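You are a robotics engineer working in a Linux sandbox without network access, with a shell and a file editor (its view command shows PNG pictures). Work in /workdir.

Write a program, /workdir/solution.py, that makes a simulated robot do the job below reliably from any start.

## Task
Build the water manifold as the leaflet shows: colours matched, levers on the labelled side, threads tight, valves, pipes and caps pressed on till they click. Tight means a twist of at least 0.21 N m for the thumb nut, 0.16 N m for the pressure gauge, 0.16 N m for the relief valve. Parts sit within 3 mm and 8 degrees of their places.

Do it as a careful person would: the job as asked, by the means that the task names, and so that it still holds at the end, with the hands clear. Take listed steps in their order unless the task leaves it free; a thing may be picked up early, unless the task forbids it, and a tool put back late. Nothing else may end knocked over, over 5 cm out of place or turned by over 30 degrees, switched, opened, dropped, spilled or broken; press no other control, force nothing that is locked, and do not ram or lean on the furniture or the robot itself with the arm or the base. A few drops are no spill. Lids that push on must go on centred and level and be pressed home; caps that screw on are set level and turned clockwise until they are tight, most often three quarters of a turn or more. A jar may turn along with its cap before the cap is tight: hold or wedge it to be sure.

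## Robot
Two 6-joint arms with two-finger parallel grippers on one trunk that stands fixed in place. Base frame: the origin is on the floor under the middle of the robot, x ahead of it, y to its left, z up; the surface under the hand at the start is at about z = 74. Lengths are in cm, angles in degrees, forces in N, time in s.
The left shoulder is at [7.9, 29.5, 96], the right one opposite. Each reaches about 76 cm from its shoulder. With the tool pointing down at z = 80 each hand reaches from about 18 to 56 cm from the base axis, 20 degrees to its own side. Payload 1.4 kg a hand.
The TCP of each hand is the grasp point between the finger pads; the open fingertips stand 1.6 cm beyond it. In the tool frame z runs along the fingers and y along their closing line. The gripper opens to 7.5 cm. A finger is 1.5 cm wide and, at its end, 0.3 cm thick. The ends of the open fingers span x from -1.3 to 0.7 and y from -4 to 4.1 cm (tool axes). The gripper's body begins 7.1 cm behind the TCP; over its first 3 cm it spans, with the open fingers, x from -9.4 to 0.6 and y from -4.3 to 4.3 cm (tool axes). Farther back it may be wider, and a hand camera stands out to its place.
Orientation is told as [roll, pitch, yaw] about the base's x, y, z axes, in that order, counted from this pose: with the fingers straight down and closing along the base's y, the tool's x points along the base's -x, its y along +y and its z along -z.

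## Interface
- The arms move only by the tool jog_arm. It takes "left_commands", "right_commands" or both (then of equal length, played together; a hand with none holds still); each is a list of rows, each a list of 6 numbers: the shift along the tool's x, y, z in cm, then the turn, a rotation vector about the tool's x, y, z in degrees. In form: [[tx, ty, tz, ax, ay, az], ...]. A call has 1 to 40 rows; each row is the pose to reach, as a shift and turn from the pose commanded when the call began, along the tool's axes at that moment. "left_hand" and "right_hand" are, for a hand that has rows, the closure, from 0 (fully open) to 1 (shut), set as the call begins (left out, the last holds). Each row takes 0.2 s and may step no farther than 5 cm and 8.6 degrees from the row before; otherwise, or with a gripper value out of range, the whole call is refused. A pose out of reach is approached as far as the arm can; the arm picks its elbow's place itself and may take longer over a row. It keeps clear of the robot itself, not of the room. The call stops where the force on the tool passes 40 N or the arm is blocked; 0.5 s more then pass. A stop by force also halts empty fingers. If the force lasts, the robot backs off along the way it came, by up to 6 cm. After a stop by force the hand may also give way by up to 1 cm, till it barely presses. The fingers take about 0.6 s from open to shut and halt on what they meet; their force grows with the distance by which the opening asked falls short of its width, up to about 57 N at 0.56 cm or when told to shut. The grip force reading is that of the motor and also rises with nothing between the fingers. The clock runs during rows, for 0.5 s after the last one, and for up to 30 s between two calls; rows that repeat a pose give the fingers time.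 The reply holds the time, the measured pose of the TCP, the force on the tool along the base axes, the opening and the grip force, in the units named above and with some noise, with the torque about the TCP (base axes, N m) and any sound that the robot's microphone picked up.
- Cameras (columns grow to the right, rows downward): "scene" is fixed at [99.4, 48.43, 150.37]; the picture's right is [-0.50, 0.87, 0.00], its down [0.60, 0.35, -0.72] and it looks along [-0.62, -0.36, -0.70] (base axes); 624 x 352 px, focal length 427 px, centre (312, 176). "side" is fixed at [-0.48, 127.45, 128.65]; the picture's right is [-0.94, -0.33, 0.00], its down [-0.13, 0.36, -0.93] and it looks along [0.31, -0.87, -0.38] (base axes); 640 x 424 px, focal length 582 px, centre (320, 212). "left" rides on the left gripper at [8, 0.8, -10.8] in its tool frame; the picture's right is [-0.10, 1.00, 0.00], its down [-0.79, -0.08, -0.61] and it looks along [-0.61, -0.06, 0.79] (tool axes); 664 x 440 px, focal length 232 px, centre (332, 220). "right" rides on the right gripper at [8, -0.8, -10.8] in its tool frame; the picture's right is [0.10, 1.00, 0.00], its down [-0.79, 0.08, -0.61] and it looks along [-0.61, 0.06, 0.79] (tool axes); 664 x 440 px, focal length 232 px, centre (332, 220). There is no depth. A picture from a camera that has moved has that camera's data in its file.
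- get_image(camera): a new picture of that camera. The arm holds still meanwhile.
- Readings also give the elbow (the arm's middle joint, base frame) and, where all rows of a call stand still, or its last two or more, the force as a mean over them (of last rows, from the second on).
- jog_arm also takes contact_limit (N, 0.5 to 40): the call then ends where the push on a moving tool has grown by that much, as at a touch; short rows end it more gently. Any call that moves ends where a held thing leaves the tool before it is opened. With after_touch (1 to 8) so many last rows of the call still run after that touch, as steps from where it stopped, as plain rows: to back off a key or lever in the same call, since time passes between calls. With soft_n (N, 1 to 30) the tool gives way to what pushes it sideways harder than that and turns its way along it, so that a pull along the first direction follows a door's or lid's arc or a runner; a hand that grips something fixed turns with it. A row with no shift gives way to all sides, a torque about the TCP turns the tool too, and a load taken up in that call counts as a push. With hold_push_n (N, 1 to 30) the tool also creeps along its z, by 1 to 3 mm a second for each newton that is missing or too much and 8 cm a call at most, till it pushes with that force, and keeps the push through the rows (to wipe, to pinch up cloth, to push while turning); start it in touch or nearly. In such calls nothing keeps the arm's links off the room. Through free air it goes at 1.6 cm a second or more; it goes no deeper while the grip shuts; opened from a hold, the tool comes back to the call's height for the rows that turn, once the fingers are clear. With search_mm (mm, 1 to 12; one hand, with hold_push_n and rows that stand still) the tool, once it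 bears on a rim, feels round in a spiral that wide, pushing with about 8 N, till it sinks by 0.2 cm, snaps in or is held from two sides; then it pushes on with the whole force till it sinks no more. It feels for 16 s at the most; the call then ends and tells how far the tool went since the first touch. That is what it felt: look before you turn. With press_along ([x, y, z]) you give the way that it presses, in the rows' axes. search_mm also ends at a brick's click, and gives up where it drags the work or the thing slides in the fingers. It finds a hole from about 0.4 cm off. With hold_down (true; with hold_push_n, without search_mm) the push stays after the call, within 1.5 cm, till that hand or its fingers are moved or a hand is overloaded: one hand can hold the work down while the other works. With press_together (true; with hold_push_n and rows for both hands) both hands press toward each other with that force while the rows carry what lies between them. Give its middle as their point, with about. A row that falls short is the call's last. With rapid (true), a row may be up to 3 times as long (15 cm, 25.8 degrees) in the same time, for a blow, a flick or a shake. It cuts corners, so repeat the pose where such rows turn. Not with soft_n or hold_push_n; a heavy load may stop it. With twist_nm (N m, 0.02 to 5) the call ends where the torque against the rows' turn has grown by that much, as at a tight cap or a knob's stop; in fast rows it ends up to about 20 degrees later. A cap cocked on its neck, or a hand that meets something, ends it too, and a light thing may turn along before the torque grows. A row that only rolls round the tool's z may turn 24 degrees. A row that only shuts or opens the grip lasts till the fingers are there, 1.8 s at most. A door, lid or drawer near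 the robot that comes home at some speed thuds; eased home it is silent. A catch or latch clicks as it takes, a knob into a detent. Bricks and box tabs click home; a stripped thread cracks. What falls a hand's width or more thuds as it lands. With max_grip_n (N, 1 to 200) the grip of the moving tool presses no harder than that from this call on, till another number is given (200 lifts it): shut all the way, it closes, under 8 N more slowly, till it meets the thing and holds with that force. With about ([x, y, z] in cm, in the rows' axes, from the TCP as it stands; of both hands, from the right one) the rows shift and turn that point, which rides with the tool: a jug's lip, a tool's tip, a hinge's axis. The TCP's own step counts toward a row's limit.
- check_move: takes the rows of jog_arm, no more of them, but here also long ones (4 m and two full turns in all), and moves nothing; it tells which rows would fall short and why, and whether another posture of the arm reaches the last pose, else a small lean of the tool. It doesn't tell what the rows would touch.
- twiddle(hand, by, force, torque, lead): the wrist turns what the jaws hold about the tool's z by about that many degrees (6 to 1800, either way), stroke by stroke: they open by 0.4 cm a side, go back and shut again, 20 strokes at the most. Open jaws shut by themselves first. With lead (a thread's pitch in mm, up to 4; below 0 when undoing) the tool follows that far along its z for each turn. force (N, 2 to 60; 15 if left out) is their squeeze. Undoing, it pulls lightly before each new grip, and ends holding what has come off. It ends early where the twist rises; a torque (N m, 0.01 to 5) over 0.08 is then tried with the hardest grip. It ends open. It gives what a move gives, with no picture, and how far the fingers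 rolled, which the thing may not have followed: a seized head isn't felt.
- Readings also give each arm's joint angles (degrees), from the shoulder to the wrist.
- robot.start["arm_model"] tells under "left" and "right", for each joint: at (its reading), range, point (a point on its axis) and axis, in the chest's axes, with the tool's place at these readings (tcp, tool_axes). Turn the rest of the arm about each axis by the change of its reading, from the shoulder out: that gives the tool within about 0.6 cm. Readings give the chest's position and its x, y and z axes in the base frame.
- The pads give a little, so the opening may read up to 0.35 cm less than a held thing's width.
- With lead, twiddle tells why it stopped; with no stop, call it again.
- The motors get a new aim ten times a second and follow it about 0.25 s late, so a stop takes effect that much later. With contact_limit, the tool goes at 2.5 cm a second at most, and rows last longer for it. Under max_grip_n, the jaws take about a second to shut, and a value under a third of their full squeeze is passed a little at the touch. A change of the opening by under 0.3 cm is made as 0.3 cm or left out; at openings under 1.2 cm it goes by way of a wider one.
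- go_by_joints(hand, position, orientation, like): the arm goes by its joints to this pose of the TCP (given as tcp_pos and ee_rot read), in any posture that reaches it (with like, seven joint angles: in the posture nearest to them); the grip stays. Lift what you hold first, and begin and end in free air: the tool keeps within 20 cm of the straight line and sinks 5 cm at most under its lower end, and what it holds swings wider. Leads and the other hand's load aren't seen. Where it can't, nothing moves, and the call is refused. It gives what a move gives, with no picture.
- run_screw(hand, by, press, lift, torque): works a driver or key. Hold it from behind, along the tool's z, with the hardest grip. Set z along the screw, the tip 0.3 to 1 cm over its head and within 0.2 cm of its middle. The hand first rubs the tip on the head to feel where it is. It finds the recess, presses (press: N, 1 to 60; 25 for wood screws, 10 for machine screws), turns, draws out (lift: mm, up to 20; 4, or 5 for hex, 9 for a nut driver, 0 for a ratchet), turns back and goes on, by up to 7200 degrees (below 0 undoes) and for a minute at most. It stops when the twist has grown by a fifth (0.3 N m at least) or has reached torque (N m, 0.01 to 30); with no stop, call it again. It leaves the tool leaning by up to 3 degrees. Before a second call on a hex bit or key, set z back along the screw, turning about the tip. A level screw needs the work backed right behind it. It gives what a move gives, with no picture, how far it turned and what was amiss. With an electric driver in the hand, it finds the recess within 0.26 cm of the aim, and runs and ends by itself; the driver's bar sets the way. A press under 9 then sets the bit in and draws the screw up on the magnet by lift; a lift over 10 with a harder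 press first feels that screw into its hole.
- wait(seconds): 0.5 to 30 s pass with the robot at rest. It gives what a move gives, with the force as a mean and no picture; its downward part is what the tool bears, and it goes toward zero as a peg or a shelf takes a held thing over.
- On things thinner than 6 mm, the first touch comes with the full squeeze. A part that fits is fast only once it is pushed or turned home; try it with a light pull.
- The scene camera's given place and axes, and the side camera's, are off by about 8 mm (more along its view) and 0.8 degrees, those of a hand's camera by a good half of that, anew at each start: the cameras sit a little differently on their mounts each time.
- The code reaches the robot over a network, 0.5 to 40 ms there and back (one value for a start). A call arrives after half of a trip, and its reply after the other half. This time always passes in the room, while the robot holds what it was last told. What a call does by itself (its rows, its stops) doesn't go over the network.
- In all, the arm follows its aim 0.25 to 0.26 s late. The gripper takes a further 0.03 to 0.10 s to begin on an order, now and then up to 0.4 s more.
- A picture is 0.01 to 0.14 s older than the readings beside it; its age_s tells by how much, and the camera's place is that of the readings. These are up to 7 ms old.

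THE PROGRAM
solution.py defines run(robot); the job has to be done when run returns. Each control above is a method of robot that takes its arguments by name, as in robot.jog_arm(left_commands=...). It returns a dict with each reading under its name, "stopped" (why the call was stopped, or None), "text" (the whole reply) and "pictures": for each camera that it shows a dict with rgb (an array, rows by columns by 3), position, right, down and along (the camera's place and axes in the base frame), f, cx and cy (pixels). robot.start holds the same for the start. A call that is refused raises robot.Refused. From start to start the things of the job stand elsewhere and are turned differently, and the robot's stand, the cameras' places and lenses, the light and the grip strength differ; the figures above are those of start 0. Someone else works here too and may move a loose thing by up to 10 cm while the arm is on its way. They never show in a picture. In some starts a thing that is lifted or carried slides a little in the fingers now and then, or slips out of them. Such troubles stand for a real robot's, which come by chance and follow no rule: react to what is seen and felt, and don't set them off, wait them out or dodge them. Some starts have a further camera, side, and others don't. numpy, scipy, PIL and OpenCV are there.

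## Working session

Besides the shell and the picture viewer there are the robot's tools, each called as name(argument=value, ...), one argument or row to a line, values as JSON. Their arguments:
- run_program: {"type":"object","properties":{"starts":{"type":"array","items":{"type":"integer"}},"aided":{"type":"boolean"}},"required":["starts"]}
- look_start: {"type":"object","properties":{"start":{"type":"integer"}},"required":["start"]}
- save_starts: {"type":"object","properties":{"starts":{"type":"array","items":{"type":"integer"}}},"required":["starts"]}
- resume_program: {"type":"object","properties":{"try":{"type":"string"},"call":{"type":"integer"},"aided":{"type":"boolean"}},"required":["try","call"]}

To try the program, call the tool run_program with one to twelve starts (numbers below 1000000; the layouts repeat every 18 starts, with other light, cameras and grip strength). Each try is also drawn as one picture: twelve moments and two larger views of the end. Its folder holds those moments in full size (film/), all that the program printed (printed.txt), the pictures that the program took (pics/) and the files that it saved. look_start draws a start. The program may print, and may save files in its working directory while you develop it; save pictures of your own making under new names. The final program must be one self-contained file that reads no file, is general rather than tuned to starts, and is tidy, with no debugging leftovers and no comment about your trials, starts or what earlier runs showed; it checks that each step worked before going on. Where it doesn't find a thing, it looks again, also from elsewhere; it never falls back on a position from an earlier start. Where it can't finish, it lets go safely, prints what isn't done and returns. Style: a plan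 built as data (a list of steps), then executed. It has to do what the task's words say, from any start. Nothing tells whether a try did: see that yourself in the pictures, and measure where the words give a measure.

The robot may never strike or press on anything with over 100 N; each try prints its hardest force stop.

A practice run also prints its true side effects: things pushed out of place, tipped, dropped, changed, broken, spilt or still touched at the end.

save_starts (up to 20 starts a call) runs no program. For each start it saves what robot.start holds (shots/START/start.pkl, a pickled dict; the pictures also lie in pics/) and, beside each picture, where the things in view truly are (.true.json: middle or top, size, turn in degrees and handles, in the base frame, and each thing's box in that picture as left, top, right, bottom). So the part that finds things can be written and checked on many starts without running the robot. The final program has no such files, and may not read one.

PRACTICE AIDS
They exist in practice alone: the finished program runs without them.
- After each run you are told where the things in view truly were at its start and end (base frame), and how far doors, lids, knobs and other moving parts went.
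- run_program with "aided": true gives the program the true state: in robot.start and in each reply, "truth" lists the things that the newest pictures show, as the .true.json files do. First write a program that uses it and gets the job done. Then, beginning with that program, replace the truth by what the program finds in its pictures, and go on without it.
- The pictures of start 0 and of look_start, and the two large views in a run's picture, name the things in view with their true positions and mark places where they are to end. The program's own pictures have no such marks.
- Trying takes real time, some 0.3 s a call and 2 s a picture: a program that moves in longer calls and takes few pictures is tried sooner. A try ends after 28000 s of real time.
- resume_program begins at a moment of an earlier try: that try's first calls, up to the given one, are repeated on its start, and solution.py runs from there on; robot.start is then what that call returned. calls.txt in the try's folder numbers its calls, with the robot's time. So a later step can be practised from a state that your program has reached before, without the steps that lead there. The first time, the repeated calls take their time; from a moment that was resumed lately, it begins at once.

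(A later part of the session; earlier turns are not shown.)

```bash
cd /workdir && cat src/60_world.py src/70_plan.py
```

```text
# ---------------------------------------------------------------- calibration on the fingers and the plate

def table_map(shot, image, height, origin, shape, cell):
    """An image's values on a level grid; rows run along x, columns along y. Unseen cells are NaN."""
    xs, ys = np.meshgrid(*(origin[k] + cell * np.arange(shape[k]) for k in (0, 1)), indexing="ij")
    points = np.dstack([xs, ys, np.full(shape, height)])
    return np.where(shot.shows(points), shot.sample(image, shot.project(points)), np.nan)


def search_plate(shot):
    """The plate's rough pose from one picture, or None."""
    origin, cell = np.array([10.0, -50.0]), 0.5
    grey = np.nan_to_num(table_map(shot, shot.odds(GREY), TABLE + PLATE_TOP, origin, (120, 200), cell) - 0.5)
    xs, ys = np.meshgrid(*[cell * np.arange(-42, 43)] * 2, indexing="ij")
    best = (0.3, None)
    for yaw in np.arange(-90, 90, 3) * DEG:
        across, along = xs * math.cos(yaw) + ys * math.sin(yaw), ys * math.cos(yaw) - xs * math.sin(yaw)
        out = np.maximum(abs(across) - PLATE_WIDTH / 2, abs(along) - PLATE_LENGTH / 2)
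        kernel = (out < 0) / (out < 0).sum() - ((out > 0) & (out < 2)) / ((out > 0) & (out < 2)).sum()
        score = cv2.filter2D(grey, -1, kernel, borderType=cv2.BORDER_CONSTANT)
        if score.max() > best[0]:
            cells = np.array(np.unravel_index(score.argmax(), score.shape))
            best = (score.max(), pose([*(origin + cell * cells), TABLE], turn(yaw * Z)))
    return best[1]


def sight_plate(arm, shot, plate, others=(), guess=None):
    """Corrects a picture's pose by the plate's edges. Gives the fit, or None if they are not where they should be."""
    spread = arm.calibration.uncertainty(shot.told[0], shot.camera)
    doubt = 4 * math.sqrt(np.trace(spread[:3, :3]) + np.trace(spread[3:, 3:]) / 400) * shot.focal
    reaches = [reach for reach in (25, 16, 10, 6) if reach < doubt] + [6, 4, 2.5, 1.5]
    spread = carried(4 * spread, shot.origin, plate[:3, 3])
    fit = refine([shot], PLATE, plate if guess is None else guess, spread, others, reaches, spacing=5)
    if fit.hits < 30 or fit.share < 0.5:
        return None
    change = carried(np.linalg.inv(fit.information + 1e-3 * np.eye(6)), fit.frame[:3, 3], shot.origin)
    shot.camera = plate @ inverse(fit.frame) @ shot.camera
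    fit.information = np.linalg.inv(change)
    return fit


def sight_fingers(arm, shots):
    """Finds the camera's true place on the hand from the outline of the open fingers."""
    solids = [Solid(apply(frame, solid.corners), BLACK)
              for _, frame in hand_bodies(arm.width)[:2] for solid in FINGER[:2]]
    hilts = [(FINGER[2:], frame) for _, frame in hand_bodies(arm.width)[:2]]
    views = [copy.copy(shot) for shot in shots]
    for view in views:
        view.camera, view.hand = arm.told_lens, []
    points, _, normals, _, _ = outline(views[0], solids, np.eye(4), hilts, 3.0)
    normals, points = normals[points[:, 0] > -1.5], points[points[:, 0] > -1.5]
    light = np.mean([np.log(cv2.GaussianBlur(view.rgb[..., 0].astype(np.float32), (0, 0), 1) + 10) for view in views], 0)
    best = (-np.inf, None)
    for depth in np.arange(-2.4, 2.5, 0.15):
        shifts = (lattice(0.08, 25) + depth * Z) @ arm.told_lens[:3, :3].T
        pixels = views[0].project(points + shifts[:, None])
        outer, inner = (Shot.sample(light, pixels + side * normals) for side in (2, -2))
        scores = np.clip(outer - inner, -0.2, 0.6).mean(1)
        if scores.max() > best[0]:
            best = (scores.max(), shifts[scores.argmax()])
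    shift = best[1]
    spread = carried(spreads(0.3, 0.3, 0.4, 0.4), arm.told_lens[:3, 3], np.zeros(3))
    fit = refine(views, solids, pose(shift), spread, hilts, (8, 6, 4, 2.5, 1.5))
    log('fingers', round(fit.share, 2), tw(np.eye(4), fit.frame))
    if fit.share < 0.4:
        raise Trouble(f"the {arm.side} camera does not show its fingers clearly")
    arm.lens = inverse(fit.frame) @ arm.told_lens
    return fit


def plate_information(shot, plate, rim):
    """About how much these points of the plate's rim would tell of the camera's pose."""
    pixels = shot.project(rim)
    ends = abs(apply(inverse(plate), rim)[:, 1]) > PLATE_LENGTH / 2 - 0.1
    slopes = []
    for axis, use in ((plate[:3, 1], np.ones(len(rim), bool)), (plate[:3, 0], ends)):
        normals = unit((shot.project(rim + 0.1 * axis) - pixels) @ [[0, -1], [1, 0]])
        slopes.append(edge_misses(pose(shot.origin), shot, (rim - shot.origin)[use], pixels[use], normals[use])[1])
    slopes = np.vstack(slopes)
    return 4 * slopes.T @ slopes


def telling_view(arm, plate, shot, random):
    """The pose, among many that show the plate well, that adds most to the arm's calibration."""
    count = 1500
    targets = apply(plate, np.c_[random.uniform(-4, 4, count), random.uniform(-10, 10, count), np.zeros(count)])
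    tools, rays = arm.aimed(targets, random.uniform(19, 30, count), random.uniform(-100, 100, count) * DEG,
                            random.uniform(-40, 15, count) * DEG, random.uniform(-30, 30, count) * DEG, -20 * DEG)
    joints = arm.solve(tools)
    rim = apply(plate, [(x * PLATE_WIDTH / 2, y * PLATE_LENGTH / 2, PLATE_TOP)
                        for x in (-1, 1) for y in np.linspace(-1, 1, 8)])
    view, costs = copy.copy(shot), np.full(count, 50.0)
    for k in np.flatnonzero((arm.chain.margin(joints) > 4 * DEG) & (rays[:, 2] < -0.8))[:150]:
        view.camera = tools[k] @ arm.lens
        seen = view.shows(rim)
        if seen.sum() >= 11 and seen[[0, 7, 8, 15]].sum() >= 3:
            spread = arm.calibration.uncertainty(joints[k], view.camera)
            gain = spread @ plate_information(view, plate, rim[seen])
            costs[k] = -np.linalg.slogdet(np.eye(6) + gain)[1]
    return arm.first_free(tools, costs)


def calibrate(arm, scene, views=9):
    """Looks at the plate from many postures till the arm knows where its camera and fingers are."""
    random, shots = np.random.default_rng(0), []
    for x, y, yaw in [(27, 12, -10), (24, 20, 0), (30, 0, -20), (32, 25, -30), (22, 5, 10)]:
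        arm.travel(tool_pose((x, y * arm.sign, 96), yaw * arm.sign * DEG, -10 * DEG))
        shots.append(arm.look())
        guess = search_plate(shots[-1])
        fit = None if guess is None else refine(shots[-1:], PLATE, guess, spreads(3, 3, 2, 1.5), (), (16, 10, 6, 3), 5)
        if fit and fit.share > 0.5:
            break
    else:
        raise Trouble("the mounting plate is nowhere to be seen")
    if scene.plate is None:
        scene.plate = pose([*fit.frame[:2, 3], TABLE], about(Z, heading(fit.frame)))
        scene.leaflet = [([Solid([(12 + 0.4 * z + depth, y, z) for z in (0, 30) for y in (-28, 28) for depth in (0, 25)],
                                 WHITE)], scene.plate)]
    for _ in range(2 * views):
        shot = shots[-1]
        fit = sight_plate(arm, shot, scene.plate, guess=search_plate(shot) if len(arm.calibration.views) < 3 else None)
        if fit:
            arm.calibration.learn(shot.told, shot.camera, fit.information)
            scene.trunk = arm.calibration.foot
        if len(arm.calibration.views) >= views:
            return sight_fingers(arm, shots)
        arm.travel(telling_view(arm, scene.plate, shot, random))
        shots.append(arm.look())
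    raise Trouble(f"the {arm.side} camera could not be calibrated on the plate")


def place_trunk(arms, scene):
    """Puts the robot's own body into the scene, between the two arms' feet."""
    told = np.array([arm.chain.points[0] for arm in arms])
    true = np.array([apply(arm.calibration.foot, arm.chain.points[0]) for arm in arms])
    rotation = about(Z, angle_about(Z, told[0] - told[1], true[0] - true[1]))
    scene.trunk = pose((true.mean(0) - rotation @ told.mean(0)) * [1, 1, 0], rotation)


def park(arm):
    """Takes the hand out of the way, high up at the arm's own side."""
    place = arm.calibration.foot @ tool_pose((27, 42 * arm.sign, 98), 20 * arm.sign * DEG)
    if size(twist_between(arm.tool, place)) > 3:
        arm.travel(place, None if arm.held else OPEN)


# ---------------------------------------------------------------- keeping track of the table

def well_shown(shot, scene, places):
    """Which places of the table a picture shows from near enough and from above."""
    towards = places - shot.origin
    distance = np.linalg.norm(towards, axis=1)
    good = shot.shows(places) & shot.shows(places + 4 * Z) & (distance < 36) & (towards[:, 2] < -0.62 * distance)
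    blocked = cast([(TRUNK, scene.trunk), *scene.leaflet], shot.origin, unit(towards[good] + 2 * Z))[0]
    good[good] = blocked > distance[good]
    return good


def scan(arm, scene, places, random, times=2, most=9):
    """Takes pictures till nearly all places have been shown so many times."""
    needs, shots = np.full(len(places), float(times)), []
    view = arm.look()
    while len(shots) < most and needs.sum() > 0.015 * len(places):
        count = 1200
        targets = random.choice(places, count, p=needs / needs.sum())
        tools, _ = arm.aimed(targets, random.uniform(22, 30, count), random.uniform(-110, 110, count) * DEG,
                             random.uniform(-40, 20, count) * DEG, random.uniform(-25, 25, count) * DEG)
        gains = np.zeros(count)
        for k in np.flatnonzero((arm.margin(tools) > 4 * DEG) & (tools[:, 2, 3] > TABLE + 11))[:160]:
            view.camera = tools[k] @ arm.lens
            gains[k] = needs ** 2 @ well_shown(view, scene, places)
        if gains.max() < 0.01 * len(places):
            break
        arm.travel(arm.first_free(tools, -10 * gains / gains.max()), OPEN)
        shots.append(arm.look())
        needs = np.maximum(needs - well_shown(shots[-1], scene, places), 0)
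    return shots


def table_places(scene):
    """Places on the table, all round the plate, at which loose parts may lie."""
    places = apply(scene.plate, np.c_[tuple(combinations(np.arange(-22, 19, 2.0), np.arange(-56, 57, 2.0), [0]))])
    behind = scene.leaflet[0][0][0].distance(apply(inverse(scene.plate), places + Z)) < 0
    return places[~behind & (apply(inverse(scene.trunk), places)[:, 0] > 14)]


def leaflet_at(frame, spare):
    """The room that the leaflet's stand takes behind the middle of its foot edge, with some to spare."""
    half = LEAFLET_WIDTH / 2 + spare
    return [([Solid([(LEAFLET_SLOPE * z + depth, y, z) for z in (0, 30) for y in (-half, half)
                     for depth in (-min(spare, 3.5), 25)], WHITE)], frame)]


def search_leaflet(shots, scene):
    """The pose of the leaflet's foot edge, where the table's wood ends behind the plate; None if it is not seen."""
    cell, shape = 0.5, (70, 170)
    origin = scene.plate[:2, 3] + [0, -42]
    maps = np.array([table_map(shot, shot.odds(WOOD), TABLE, origin, shape, cell) - 0.5 for shot in shots])
    wood = np.nansum(maps, 0) / (np.isfinite(maps).sum(0) + 0.5)
    xs, ys = np.meshgrid(*[cell * np.arange(-52, 53)] * 2, indexing="ij")
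    best = (0.4, None)
    for yaw in heading(scene.plate) + np.arange(-20, 21) * DEG:
        across = xs * math.cos(yaw) + ys * math.sin(yaw)
        out = np.maximum(-across, abs(ys * math.cos(yaw) - xs * math.sin(yaw)) - LEAFLET_WIDTH / 2)
        inside, around = (out < 0) & (across < 2), (out > 0) & (out < 2) & (across < 2)
        score = cv2.filter2D(wood, -1, around / around.sum() - inside / inside.sum(), borderType=cv2.BORDER_CONSTANT)
        if score.max() > best[0]:
            cells = np.array(np.unravel_index(score.argmax(), score.shape))
            best = (score.max(), pose([*(origin + cell * cells), TABLE], about(Z, yaw)))
    log('leaflet', round(best[0], 2), None if best[1] is None else tw(np.eye(4), inverse(scene.plate) @ best[1]))
    return best[1]


def search_tray(shots, scene, side):
    """The pose of the tray on one side of the plate, from the shade along its rim; None if there is none."""
    cell, shape = 0.25, (220, 240)
    origin = scene.plate[:2, 3] + [-30, 35 * side - 30]
    ridges = []
    for shot in shots:
        light = np.log(cv2.GaussianBlur(shot.rgb[..., 0].astype(np.float32), (0, 0), 0.8) + 10)
        flat = table_map(shot, light, TABLE + 0.6, origin, shape, cell)
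        ridges.append([np.clip(ndimage.uniform_filter1d(np.nan_to_num(flat), 9, axis) - flat, 0, 0.15)
                       + 0 * ndimage.correlate1d(flat, np.ones(9), axis) for axis in (0, 1)])
    ridges = np.nansum(ridges, 0) / (np.isfinite(ridges).sum(0) + 0.5)
    xs, ys = np.meshgrid(*[cell * np.arange(-72, 73)] * 2, indexing="ij")
    best = (0.025, None)
    for yaw in heading(scene.plate) + np.arange(-12, 12.5, 1.5) * DEG:
        across = abs(xs * math.cos(yaw) + ys * math.sin(yaw)) - TRAY_LENGTH / 2 + 0.25
        along = abs(ys * math.cos(yaw) - xs * math.sin(yaw)) - TRAY_WIDTH / 2 + 0.25
        kernels = [np.exp(-(a / 0.45) ** 2) * (b < 0) for a, b in ((across, along), (along, across))]
        score = sum(cv2.filter2D(ridge, -1, kernel / kernel.sum() / 2, borderType=cv2.BORDER_CONSTANT)
                    for ridge, kernel in zip(ridges, kernels))
        if score.max() > best[0]:
            cells = np.array(np.unravel_index(score.argmax(), score.shape))
            best = (score.max(), pose([*(origin + cell * cells), TABLE], about(Z, yaw)))
    return best[1]


# ---------------------------------------------------------------- choosing arms, grasps and stops on the way

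SPINS = pose(rotation=about(Z, -15 * DEG * np.arange(24)))
LOWEST = hand_balls(4.0)[ConvexHull(hand_balls(4.0)[:, :3]).vertices]


@dataclass(eq=False)
class Grasp:
    """A pose of the tool in a part's axes, with the opening on the part and the one that clears it."""
    frame: np.ndarray
    width: float
    span: float
    cost: float


@functools.cache
def grasps_of(kind):
    """The grasps in which nothing but the finger pads touches the part."""
    found = []
    for grip in kind.grips:
        leans = [0] if grip.endwise else range(-grip.lean, grip.lean + 1, 5)
        for spin, lean, roll in itertools.product(grip.turns, leans, (90, -90) if grip.endwise else [0]):
            frame = tool_pose((0, 0, grip.height), spin * DEG, lean * DEG, roll * DEG)
            sideways = frame[:3, 1] * np.sign(frame[0, 1]) * grip.offset
            frame = shifted(frame, sideways - frame[:3, 2] * (FINGERTIP - grip.depth) - frame[:3, 0] * PAD_MIDDLE)
            points = apply(frame, hand_balls(grip.width + 0.12)[:, :3])
            if min(solid.distance(points).min() for solid in kind.solids) > 0:
                span = 2 * abs(apply(inverse(frame), kind.skin)[:, 1]).max()
                found.append(Grasp(frame, grip.width, grip.width if kind is BAR else span, grip.cost))
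    return found


def stances(kind, frame):
    """All poses in which a part looks the same as in this one."""
    return frame[..., None, :, :] @ (SPINS[:1] if kind.keyed else SPINS)


def reach_costs(arm, tools, rises):
    """About what it costs the arm to stand at these heights over each pose; infinite where it cannot."""
    costs = np.full(tools.shape[:-2], np.inf)
    likely = (abs(tools[..., 2, 1]) < 0.2) & (tools[..., 2, 2] < 0.2)
    lowest = (tools[likely][:, 2, :3] @ LOWEST[:, :3].T - LOWEST[:, 3]).min(-1) + tools[likely][:, 2, 3]
    likely[likely] = lowest > TABLE + 0.1
    if likely.any():
        tools = tools[likely]
        usual = arm.solve(arm.calibration.foot @ tool_pose((42, 12 * arm.sign, 79), pitch=-15 * DEG))
        links = inverse(arm.calibration.arm_error(usual)) @ tools @ inverse(arm.link_to_tool)
        joints = np.array([arm.chain.backward(shifted(links, rise * Z)) for rise in rises])
        margin = arm.chain.margin(joints).min(0)
        costs[likely] = np.where(margin > 3.5 * DEG, 2 * np.exp(-margin / (5 * DEG))
                                 + np.arccos(-tools[:, 2, 2].clip(-1, 1)) ** 2 + 6 * abs(tools[:, 2, 1])
                                 + 0.08 * np.nan_to_num(joints[0, :, 5]) ** 2, np.inf)
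    return costs


def room(arm, tool, width, obstacles, rise):
    """The hand's least gap on the way straight up from a pose; below zero if it touches there or cannot reach."""
    joints = arm.solve(shifted(tool, [0 * Z, rise * Z]))
    if arm.chain.margin(joints).min() < 3 * DEG:
        return -1.0
    spheres = arm.balls_at(joints[0], width)
    if obstacles.gap(spheres, 0.1) < 0.08:
        return -1.0
    return obstacles.gap(np.vstack([spheres + [0, 0, up, 0] for up in np.arange(0.7, rise + 0.7, 0.8)]), 1.0)


@dataclass
class Carry:
    """One carry of a part. The poses are the part's, turned as the grasp needs it."""
    arm: Arm
    grasp: Grasp
    start: np.ndarray
    end: np.ndarray
    final: bool


def free_spots(arms, scene, part):
    """A few places on the bare table at which a part may be set down: before the plate, and near each arm."""
    spots = apply(scene.plate, np.c_[tuple(combinations(np.arange(-20, 10, 1.5), np.arange(-54, 55, 1.5), [0]))])
    spots[:, 2] = scene.floor(spots)
    obstacles, radius = scene.obstacles(part), part.kind.reach + 1.2
    ring = turned(about(Z, np.arange(16) * math.pi / 8), X * radius)
    around = np.vstack([balls(np.vstack([ring, ring * 0.65, ring * 0.3]) + 0.7 * Z, 0.3), [[0, 0, radius + 2, radius]]])
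    wishes = [apply(scene.plate, (x, y, 0)) for x, y in [(-11, 0), (-11, 9), (-11, -9), (-16, 0)]]
    wishes += [apply(arm.calibration.foot, (x, y * arm.sign, TABLE)) for arm in arms for x, y in [(30, 8), (38, 30)]]
    chosen = []
    for wish in wishes:
        for spot in spots[np.argsort(np.linalg.norm(spots - wish, axis=1))[:150]]:
            if all(size(spot - other) > 3.5 for other in chosen) and obstacles.gap(around + [*spot, 0], 0.4) > 0.3:
                chosen.append(spot)
                break
    return chosen


def free_stops(arms, scene, part):
    """Poses in which a part may be set down on its way."""
    kind = part.kind
    if kind is BAR:
        return [part.frame]
    frames = [pose(rotation=about(Z, yaw * DEG)) @ rest for rest in kind.rests
              for yaw in (range(0, 360, 20) if kind.keyed or abs(rest[2, 2]) < 0.99 else [0])]
    return [shifted(frame, spot) for spot in free_spots(arms, scene, part) for frame in frames]


def plan_stop(arms, scene, arm):
    """Where the arm can set down the part that it holds, as it holds it."""
    part, obstacles = arm.held, scene.obstacles(arm.held)
    poses = stances(part.kind, np.array(free_stops(arms, scene, part))).reshape(-1, 4, 4)
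    tools = poses @ inverse(arm.hold)
    costs = reach_costs(arm, tools, [0, 5])
    for k in np.argsort(costs)[:min(np.isfinite(costs).sum(), 200)]:
        if room(arm, tools[k], min(arm.width + 1, OPEN), obstacles, 5.0) > 0.2:
            return poses[k]
    raise Trouble(f"the {arm.side} arm finds no place to set the {part.kind.name} down")


def plan_carry(arms, scene, part, goal, rise, stroke, shunned):
    """The first carry on the cheapest way that brings a part to its goal, by way of stops on the table if need be.

    The hand must be able to rise by so much from the goal, and to turn by so many spins there.
    Grasps like the shunned carries' cost more.
    """
    kind, obstacles = part.kind, scene.obstacles(part)
    grasps = grasps_of(kind)
    frames, extra = np.array([grasp.frame for grasp in grasps]), np.array([grasp.cost for grasp in grasps])

    def priced(poses, rises):
        tools = stances(kind, np.array(poses))[:, None] @ frames[:, None]
        return np.stack([reach_costs(arm, tools, rises) + extra[:, None] / 2 for arm in arms], 1)

    poses, costs = [part.frame, goal], np.vstack([priced([part.frame], [0, 5]), priced([goal], [0, rise])])
    costs[1] = np.mean([np.roll(costs[1], -k, -1) for k in range(stroke + 1)], 0) * 2
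    for carry in shunned:
        for node, frame in enumerate((carry.start, carry.end)):
            tools = stances(kind, poses[node]) @ frames[:, None]
            alike = np.einsum("...ij,ij", tools[..., :3, :3], (frame @ carry.grasp.frame)[:3, :3]) > 2.8
            costs[node, arms.index(carry.arm)] += 1.5 * alike
    checked = set()

    def holds(node, side, grasp):
        """Puts the hand's room into a grasp's cost at a place. Gives whether the cost stays as it was."""
        entry = (node, side, grasp, costs[node, side, grasp].argmin())
        if entry in checked:
            return True
        checked.add(entry)
        tools = stances(kind, poses[node])[(entry[3] + np.arange(stroke + 1 if node == 1 else 1)) % 24] @ frames[grasp]
        width, gap = min(grasps[grasp].span + (0.5 if node == 1 else 0.8), OPEN), 1.0
        for tool, height in zip(tools, [rise if node == 1 else 5.0] + [0.5] * stroke):
            gap = min(gap, room(arms[side], tool, width, obstacles, height)) if gap > 0 else gap
        costs[entry] += np.inf if gap < 0.08 else 2 * (1 - gap) ** 2
        return gap >= 1

    for hops, limit in ((1, 5.0), (5, np.inf)):
        if hops > 1:
            poses += free_stops(arms, scene, part)
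            costs = np.vstack([costs, *[priced(poses[k:k + 20], [2.5]) for k in range(2, len(poses), 20)]])
        least = costs.min(-1).reshape(len(poses), -1)
        for _ in range(4000):
            total, way = cheapest_way(least, hops)
            if not total < limit:
                break
            entries = [(node, *divmod(link, len(grasps))) for a, link, b in way for node in (a, b)]
            if all([holds(*entry) for entry in entries]):
                (_, side, grasp), (node, _, _) = entries[:2]
                start, end = (stances(kind, poses[k])[costs[k, side, grasp].argmin()] for k in (0, node))
                return Carry(arms[side], grasps[grasp], start, end, node == 1)
            for node, side, grasp in entries:
                least[node, side * len(grasps) + grasp] = costs[node, side, grasp].min()
        log_plan(costs, hops, len(checked))
    raise Trouble(f"no arm can bring the {kind.name} to its place")


def cheapest_way(costs, hops):
    """The cheapest chain of (place, grasp, place) from place 0 to place 1, given each grasp's cost at each place."""
    reached, trail, best = np.r_[0.0, np.full(len(costs) - 1, np.inf)], [], (np.inf, [])
    while len(trail) < hops and reached.min() < best[0]:
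        taken = reached[:, None] + costs
        put = taken.min(0) + costs
        trail.append((taken.argmin(0), put.argmin(1)))
        reached = put.min(1)
        if reached[1] < best[0]:
            way, node = [], 1
            for sources, links in trail[::-1]:
                way.insert(0, (sources[links[node]], links[node], node))
                node = way[0][0]
            best = (reached[1], way)
        reached[:2] = np.inf
        reached += 3.0
    return best
```

```bash
cd /workdir && cat src/80_skills.py src/85_joints.py
```

```text
# ---------------------------------------------------------------- picking up and putting down

PINCH = np.array([PAD_MIDDLE, 0, FINGERTIP - 0.7])


class Gone(Trouble):
    """A part is not where it was thought to be."""


def standoff(arm, tool, width, least):
    """The lowest pose above this one, and at least so far above it, that is well clear of everything."""
    obstacles = arm.scene.obstacles(arm.held)
    poses = shifted(tool, Z * (least + np.arange(-2.1, 9, 0.7)[:, None]))
    joints = arm.solve(poses)
    gaps = [arm.gap_at(each, obstacles, width) if arm.chain.margin(each) > 2 * DEG else -9 for each in joints]
    return poses[np.argmax(np.minimum(gaps, CLEAR) - 0.5 * (poses[:, 2, 3] < tool[2, 3] + least - 0.1)
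                           * (tool[2, 3] + least + 3 - poses[:, 2, 3]))]


def opening_for(arm, span, tool, part):
    """An opening that leaves about as much room beside a part as beside its neighbours."""
    margins, obstacles = np.array([0.25, 0.4, 0.6, 0.9, 1.3]), arm.scene.obstacles(part)
    widths = np.minimum(span + 2 * margins, OPEN)
    gaps = [room(arm, tool, width, obstacles, 4.0) for width in widths]
    return widths[np.argmax(np.minimum(gaps, margins) + 0.1 * margins)]


def headroom(part, tool):
    """How far the tool must rise from a grasp for its fingertips to be over the part."""
    return apply(part.frame, part.kind.skin)[:, 2].max() + 0.6 - apply(tool, Z * FINGERTIP)[2]


def take_hold(arm, part, grasp):
    """Looks at a part closely, reaches down to it and shuts the fingers on it."""
    scene, name = arm.scene, part.kind.name
    above = headroom(part, part.frame @ grasp.frame)
    arm.travel(standoff(arm, part.frame @ grasp.frame, OPEN, above + 2.0), OPEN)
    shots = [arm.look()]
    seen = track(shots, scene, part)
    debug(shots[-1], [part.body], part.centre, 'hover')
    if seen is False:
        raise Gone(f"the {name} is not where it was")
    if not part.mounted and second_thought(shots[-1], scene, part):
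        raise Trouble(f"the {name} looks different from near")
    for other in scene.parts:
        if other is not part and not other.mounted and size(other.centre - part.centre) < 12:
            track(shots, scene, other, 1.0)
    width = opening_for(arm, grasp.span, part.frame @ grasp.frame, part)
    arm.check(arm.line(shifted(part.frame @ grasp.frame, above * Z), width=width))
    arm.settle(shifted(part.frame @ grasp.frame, above * Z), 0.12, 0.3)
    shots.append(arm.look())
    if not (track(shots, scene, part, 0.5) or seen and track(shots[1:], scene, part) is not False):
        raise Gone(f"the {name} is not where it was")
    tool = part.frame @ grasp.frame
    arm.check(arm.shift(tool[:3, 3] - arm.tool[:3, 3], 0.7))
    arm.settle(tool, 0.08, 0.08, 8)
    log('  down', tw(arm.tool, tool), 'open', round(width, 2), force(arm))
    if size(twist_between(arm.tool, tool)[3:]) > 0.4:
        raise Trouble(f"the fingers do not get down to the {name}")
    arm.play([arm.command] * 3, 0.0)
    log('  shut', arm.width, grasp.width, tw(arm.tool, tool))
    if not -0.5 < arm.width - grasp.width < 0.35:
        raise Trouble(f"the fingers did not shut on the {name} as they should")
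    slip = twist_between(pose(PINCH), inverse(arm.tool) @ tool @ pose(PINCH)) * [0, 1, 0, 1, 0, 1]
    arm.held, arm.held_width = part, arm.width
    arm.hold = nudged(pose(PINCH), slip) @ pose(-PINCH) @ inverse(grasp.frame)


def sight_held(arm, shot):
    """Corrects the pose of the held part in the hand, in case it has slid."""
    view, kind = copy.copy(shot), arm.held.kind
    view.camera = arm.lens

    def fit_from(hold, slide):
        spread = np.diag([0.8 * DEG, 10 * slide * DEG, 0.8 * DEG, slide, 0.04, slide]) ** 2
        spread[:3, :3] += np.outer(hold[:3, 2], hold[:3, 2]) * ((6 if kind in VALVES.values() else 1) * DEG) ** 2
        return refine([view], kind.solids, hold, carried(spread, PINCH, hold[:3, 3]), (), (6, 4, 2.5, 1.5))

    shifts = lattice(0.2, 7)[:, [0, 2, 1]]
    holds = swing(about(Y, np.arange(-40, 41, 5) * DEG), PINCH) @ arm.hold
    scores = np.array([likeness(view, kind, hold, view.open, shifts)[0] for hold in holds])
    scores -= 0.1 * dot(shifts, shifts) + 0.1 * abs(np.linspace(-1, 1, len(holds)))[:, None]
    best, shift = np.unravel_index(scores.argmax(), scores.shape)
    fit, other = fit_from(arm.hold, 0.1), fit_from(shifted(holds[best], shifts[shift]), 0.25)
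    log('  held', fit.hits, round(fit.share, 2), tw(arm.hold, fit.frame), '| other', other.hits, tw(arm.hold, other.frame), arm.width)
    if other.hits > 1.15 * fit.hits + 3:
        fit = other
    debug(view, [(kind.solids, fit.frame)], apply(fit.frame, kind.middle), 'held') if fit is other or fit.share < .5 else 0
    if fit.total > 15 and fit.share < 0.25:
        raise Trouble(f"the {kind.name} does not sit in the fingers as it should")
    arm.hold = fit.frame


def lift(arm):
    """Raises the held part straight up, clear of what it stood on."""
    arm.check(arm.shift(2.5 * Z, 0.6))
    arm.check(arm.line(standoff(arm, arm.tool, arm.width, 2.1), 1.0))
    sight_held(arm, arm.look())


class Descent:
    """Lets a held part down to its seat under a light push, told by how far the command leads the soft arm."""

    def __init__(self, arm, seat, rise):
        self.arm, self.seat, self.rise, self.free = arm, seat, rise, arm.lead + 0.5
        self.sag = np.nan_to_num(arm.chain.backward(arm.command) - arm.joints)

    @property
    def height(self):
        return self.arm.load[2, 3] - self.seat[2, 3]

    @property
    def push(self):
        return self.arm.lead - self.free

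    def approach(self):
        """Goes down till the part touches or enters its mate."""
        for _ in range(10):
            before = self.height
            self.step(np.zeros(3), -0.3)
            if self.height > self.rise + 0.1 and self.height < before - 0.1:
                self.free = self.arm.lead
                self.sag = np.nan_to_num(self.arm.chain.backward(self.arm.command) - self.arm.joints)
            if self.push > 0.5 or self.height < self.rise - 0.1:
                break

    def step(self, offset, up, hop=0.0):
        arm = self.arm
        miss = twist_between(arm.load, shifted(self.seat, offset))
        aim = shifted(arm.command, [*np.clip(0.8 * miss[3:5], -0.25, 0.25), up])
        arm.check(arm.play([shifted(aim, hop * Z), aim] if hop else [aim]))
        log('    step', offset[:2], tw(self.seat, arm.load), 'push', round(self.push, 2), force(arm), truth(arm))

    def feel_in(self, entry, push=0.7):
        """Sets the part down at place after place along a spiral till it sinks in. Gives whether it did."""
        angles = np.sqrt(4 * math.pi * np.r_[0, 0, 0, np.arange(50)])
        for angle in angles:
            if self.height < self.rise - entry:
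                return True
            offset = 0.085 * angle / (2 * math.pi) * np.array([math.cos(angle), math.sin(angle), 0])
            self.step(offset, max(self.push - push, -0.4), 0.6 * (angle > 0))
        return False

    def sink(self, push):
        """Lets the part down as far as it goes, without pressing it sideways."""
        for _ in range(16):
            arm, before = self.arm, self.height
            aside = (arm.told - arm.command)[:2, 3]
            arm.check(arm.shift([*0.4 * aside, self.push - min(max(before, 0) + 0.6, push)], 0.5))
            log('    sink', tw(self.seat, arm.load), 'push', round(self.push, 2), force(arm), truth(arm))
            if before - self.height < 0.06:
                break


def let_go(arm):
    """Takes the push off, opens the fingers and lifts them clear."""
    part, width = arm.held, arm.width
    arm.play([arm.told] * 2)
    part.frame, arm.held = arm.load, None
    span = max(width, 0 if part.kind is BAR else 2 * abs(apply(arm.hold, part.kind.skin)[:, 1]).max())
    arm.play([arm.command] * 2, opening_for(arm, span, arm.tool, part))
    arm.check(arm.shift(Z * (headroom(part, arm.tool) + 1.0), 0.8))


def set_down(arm, place):
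    """Puts the held part down on the table."""
    part = arm.held
    arm.travel(standoff(arm, place @ inverse(arm.hold), arm.width, 2.1))
    sight_held(arm, arm.look())
    arm.check(arm.line(shifted(place, 0.9 * Z) @ inverse(arm.hold)))
    arm.settle(shifted(place, 0.9 * Z) @ inverse(arm.hold), 0.2, 0.25, 8)
    descent = Descent(arm, place, 0.0)
    descent.approach()
    descent.sink(0.5)
    let_go(arm)
    part.frame = shifted(place, (part.frame - place)[:3, 3] * [1, 1, 0])


# ---------------------------------------------------------------- the mounting plate and what is on it

def sight_mount(arm, shot, skip=None):
    """Fits the plate, with all that is mounted on it, to a picture."""
    scene = arm.scene
    solids = PLATE + STUDS + [Solid(apply(inverse(scene.plate) @ part.frame, solid.corners), solid.colour)
                              for part in scene.parts if part.mounted and part not in (skip, arm.held)
                              for solid in part.kind.solids]
    spread = carried(9 * arm.calibration.uncertainty(shot.told[0], shot.camera), shot.origin, scene.plate[:3, 3])
    others = [(arm.held.kind.solids, shot.camera @ inverse(arm.lens) @ arm.hold)] if arm.held else []
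    others += [skip.body] if skip else []
    return refine([shot], solids, scene.plate, spread + spreads(0.1, 0.1, 0.1, 0.1), others, (8, 5, 3, 2, 1.5), 4.0)


def find_plate(arm):
    """Looks for the plate afresh, as it may have been moved."""
    scene = arm.scene
    for along in ((0.4, 0, -1), (0.3, -0.5, -1), (0.3, 0.5, -1)):
        shot = arm.look_at(scene.plate[:3, 3], 30, unit(np.array(along)))
        for guess in (scene.plate, search_plate(shot)):
            if guess is not None:
                others = [(part.kind.solids, guess @ inverse(scene.plate) @ part.frame)
                          for part in scene.parts if part.mounted]
                fit = refine([shot], PLATE, guess, spreads(0.3, 3, 0.7, 0.15), others, (8, 5, 3, 2, 1.5), 4.0)
                log('  plate', fit.hits, round(fit.share, 2), tw(scene.plate, fit.frame))
                if fit.hits > 30 and fit.share > 0.55:
                    scene.move_plate(pose([*fit.frame[:2, 3], TABLE], about(Z, heading(fit.frame))))
                    return
    raise Trouble("the mounting plate is not to be seen")


def present(arm, place, rise):
    """Brings the held part right over its mate. The place is told in the plate's axes. Gives the seat's pose."""
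    scene = arm.scene
    for fresh in (False, True):
        if fresh:
            find_plate(arm)
        arm.travel(standoff(arm, shifted(scene.plate @ place, Z * rise) @ inverse(arm.hold), arm.width, 2.1))
        for close in (False, True):
            shot = arm.look()
            sight_held(arm, shot)
            fit = sight_mount(arm, shot)
            seat = fit.frame @ place
            log('  mount', fit.hits, fit.total, tw(scene.plate @ place, seat))
            debug(shot, [(PLATE + STUDS, fit.frame), (arm.held.kind.solids, arm.load)] + [(p.kind.solids, fit.frame @ inverse(arm.scene.plate) @ p.frame) for p in arm.scene.parts if p.mounted], shifted(seat, Z * rise)[:3, 3], 'mount') if close else 0
            if not fresh and (fit.share < 0.4 < fit.total / 100 or size((seat - scene.plate @ place)[:2, 3]) > 0.6):
                break
            tool = shifted(seat, Z * (rise + 0.9)) @ inverse(arm.hold)
            if not close:
                arm.check(arm.line(tool, 1.0))
            arm.settle(tool, 0.06 if close else 0.15, 0.25)
        else:
            return seat


def inspect(arm, part, place):
    """Measures a part that was just let go on its mate. Gives its twist from its place, or None if it is not there."""
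    scene, kind = arm.scene, part.kind
    for again in (False, True):
        shot = arm.look_at(part.centre, 16, unit(np.array([0.7, 0, -1]))) if again else arm.look()
        mount = sight_mount(arm, shot, part)
        shot.camera = scene.plate @ inverse(mount.frame) @ shot.camera
        seat = scene.plate @ place
        spread = spreads(0.3, 0.3, 0.1, 0.3) if kind is BAR else spreads(2, 6 if kind.keyed else 0.01, 0.06, 0.3)
        fits = [refine([shot], kind.solids, shifted(seat, up * Z), spread, scene.bodies(part), (4, 2.5, 1.5))
                for up in (0, 0.5, 1.0)]
        fit = max(fits, key=lambda each: each.hits - 3 * (each is not fits[0]))
        log('  inspect', [each.hits for each in fits], fit.total, tw(seat, fit.frame), 'mount', mount.hits, mount.total, truth(arm, kind))
        debug(shot, [(kind.solids, fit.frame)], part.centre, 'inspect')
        if fit.hits > 12 and fit.share > 0.4:
            part.frame = fit.frame
            return twist_between(seat, fit.frame)
    return None


def read_labels(arm, bar):
    """The colours of the labels under the bar's ports."""
    patch = np.c_[tuple(combinations([-1.3], np.linspace(-1, 1, 7), [1.5, 1.7, 1.9]))]
    odds = np.zeros((len(PORTS), len(LABELLED)))
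    for aside in (0, 0.4, -0.4):
        shot = arm.look_at(bar.centre, 19, unit(bar.frame[:3, :3] @ [1, aside, -0.9]))
        shot.camera = arm.scene.plate @ inverse(sight_mount(arm, shot).frame) @ shot.camera
        for k, port in enumerate(PORTS):
            points = apply(bar.frame, patch + Y * port)
            odds[k] += [np.mean(shot.odds_at(colour, shot.project(points)) * shot.shows(points))
                        for colour in LABELLED.values()]
        ports, colours = linear_sum_assignment(-odds)
        log('  labels', odds.round(1).tolist())
        if np.sort(odds[ports, colours])[1] > 0.5:
            return [list(LABELLED)[colour] for colour in colours]
    raise Trouble("the labels on the bar cannot be read")


# ---------------------------------------------------------------- making parts fast

@dataclass
class Loose:
    """A part that slides down over a stud and lies there.

    Its foot meets its mate at the rise above its seat, and it has found its way once it is lower by the entry.
    """
    rise: float
    entry: float
    spins = 0

    def fasten(self, arm, descent):
        descent.sink(1.1)
        return True


@dataclass
class Threaded(Loose):
    """A part that is screwed down, stroke by stroke, till it takes a twist in N m. The pitch is in cm."""
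    pitch: float
    turns: float
    twist: float
    spins = 4

    def fasten(self, arm, descent):
        descent.sink(0.8)
        screw = Screw(arm, self.pitch, descent.height)
        stops, frictions = 0, [0.1]
        while screw.turned < 2 * math.pi * (self.turns + 3):
            stopped = screw.stroke(self.twist + 0.09)
            stops = stops + 1 if stopped else 0
            if not stopped:
                frictions.append(abs(arm.moment[2]))
            elif screw.tighten(self.twist + 0.12 + min(np.median(frictions), 0.2)) or stops > 2:
                return True
            screw.regrip()
        return False


class Screw:
    """Turns the held part clockwise about its own upright axis, however the hand leans."""

    def __init__(self, arm, pitch, height):
        self.arm, self.pitch, self.height = arm, pitch, max(height, 0.0)
        self.home, self.axis = arm.tool, arm.load[:3, 3]
        self.turned, self.angle, self.trim = 0.0, 0.0, np.zeros(3)
        obstacles, angles = arm.scene.obstacles(arm.held), np.arange(15, 121, 15) * DEG
        joints = arm.solve(shifted(swing(about(Z, -angles), self.axis) @ self.home, -self.height * Z))
        choices = []
        for margin in (0.8, 0.6, 0.4, 0.25):
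            free = [arm.chain.margin(each) > 2 * DEG
                    and obstacles.gap(arm.balls_at(each + 0, arm.width + 2 * margin) + [0, 0, 0.2, 0], 0.3) > 0.15
                    for each in joints]
            span = angles[max([*free, False].index(False) - 1, 1)]
            choices.append((span * math.sqrt(margin), span, arm.width + 2 * margin))
        _, self.span, self.opening = max(choices)
        log('  screw span', round(self.span / DEG), 'opening', round(self.opening, 2), 'height', round(self.height, 2))

    def tool(self, angle):
        sunk = min(self.pitch * self.turned / (2 * math.pi), self.height)
        return shifted(swing(about(Z, -angle), self.axis) @ self.home, -sunk * Z)

    def turn_to(self, angle, step, pause=0, width=None, **options):
        arm = self.arm
        angles = np.linspace(self.angle, angle, int(abs(angle - self.angle) / step) + 2)[1:]
        joints = arm.solve(shifted(self.tool(angles), self.trim))
        if not np.isfinite(joints).all():
            raise Trouble(f"the {arm.side} arm cannot turn the {arm.held.kind.name}")
        reply = arm.play([arm.command] * pause + list(arm.chain.forward(joints)[0]), width, **options)
        self.angle = -twist_between(self.home, arm.tool)[2] if reply["stopped"] else angle
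        if arm.emptied:
            raise Trouble(f"the fingers lost the {arm.held.kind.name}")
        return reply

    def stroke(self, twist):
        """Shuts the fingers and turns. Gives whether a twist has stopped that."""
        reply = self.turn_to(self.span, 5 * DEG, 2, 0.0, twist_nm=twist)
        self.turned += max(self.angle, 10 * DEG)
        log('    stroke', round(self.turned / DEG), tw(self.tool(self.angle), self.arm.tool), self.arm.moment, self.arm.width, force(self.arm), reply["stopped"], truth(self.arm))
        return bool(reply["stopped"])

    def tighten(self, moment):
        """Turns on in small steps. Gives whether the wrist has come to bear this moment."""
        for angle in np.arange(self.angle, min(self.span + 3 * DEG, self.angle + 30 * DEG), 1.5 * DEG)[1:]:
            before = abs(self.arm.moment[2])
            self.turn_to(angle, 5 * DEG)
            log('    tighten', round(angle / DEG, 1), tw(self.tool(self.angle), self.arm.tool), self.arm.moment, round(moment, 2))
            if (before + 2 * abs(self.arm.moment[2])) / 3 > moment:
                return True
        return False

    def regrip(self):
        """Opens the fingers and turns them back to where the stroke began."""
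        arm = self.arm
        self.turn_to(0.0, 7.5 * DEG, 2, self.opening)
        arm.settle(self.tool(0.0), 0.2, 0.15, 3)
        nominal = arm.chain.forward(arm.reach(self.tool(0.0)))[0]
        self.trim = np.clip(0.5 * self.trim + 0.5 * (arm.command - nominal)[:3, 3], -1, 1)


@dataclass
class Snapped(Loose):
    """A part that is pressed on till it clicks."""

    def fasten(self, arm, descent):
        descent.sink(0.8)
        press = Press(arm, descent)
        for push in np.arange(4, 39, 2.0):
            reply = press.bear(push)
            clicked = any(sound in reply["text"] for sound in ("snap", "click"))
            if clicked or reply["stopped"]:
                break
        if not reply["stopped"]:
            for push in (push + 2, 0.6 * push, 0.25 * push, 0):
                press.bear(push)
        return clicked


class Press:
    """Pushes the held part straight down. The soft joints are each set ahead by what their share of the push needs."""

    def __init__(self, arm, descent):
        self.arm, self.trim, self.bend = arm, np.zeros(6), np.zeros(6)
        self.sag = descent.sag
        self.upright = pose(arm.load[:3, 3], descent.seat[:3, :3])
        self.seat = descent.seat

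    @property
    def actual(self):
        """The part's pose, allowing for the bend that the motors do not tell."""
        return self.arm.tool_at(self.arm.joints - self.bend) @ self.arm.hold

    def bear(self, push):
        arm, actual = self.arm, self.actual
        self.upright[2, 3] = actual[2, 3]
        self.trim += np.clip(0.5 * twist_between(actual, self.upright), -TRIM_STEP, TRIM_STEP)
        torques = arm.torques(-push * Z, actual[:3, 3])
        self.bend = arm.calibration.give * torques
        joints = arm.reach(nudged(self.upright, self.trim) @ inverse(arm.hold))
        joints = joints + self.sag + self.bend + torques / Chain.STIFFNESS
        reply = arm.play(arm.path(arm.chain.forward(joints)[0], 2.0))
        log('    press', round(push), tw(self.seat, self.actual), 'trim', self.trim[:3] / DEG, self.trim[3:5], force(arm), arm.moment, reply["stopped"], heard(reply), truth(arm))
        if arm.emptied:
            raise Trouble(f"the fingers lost the {arm.held.kind.name}")
        return reply


TRIM_STEP = np.r_[np.full(3, 1.5 * DEG), np.full(3, 0.15)]
```

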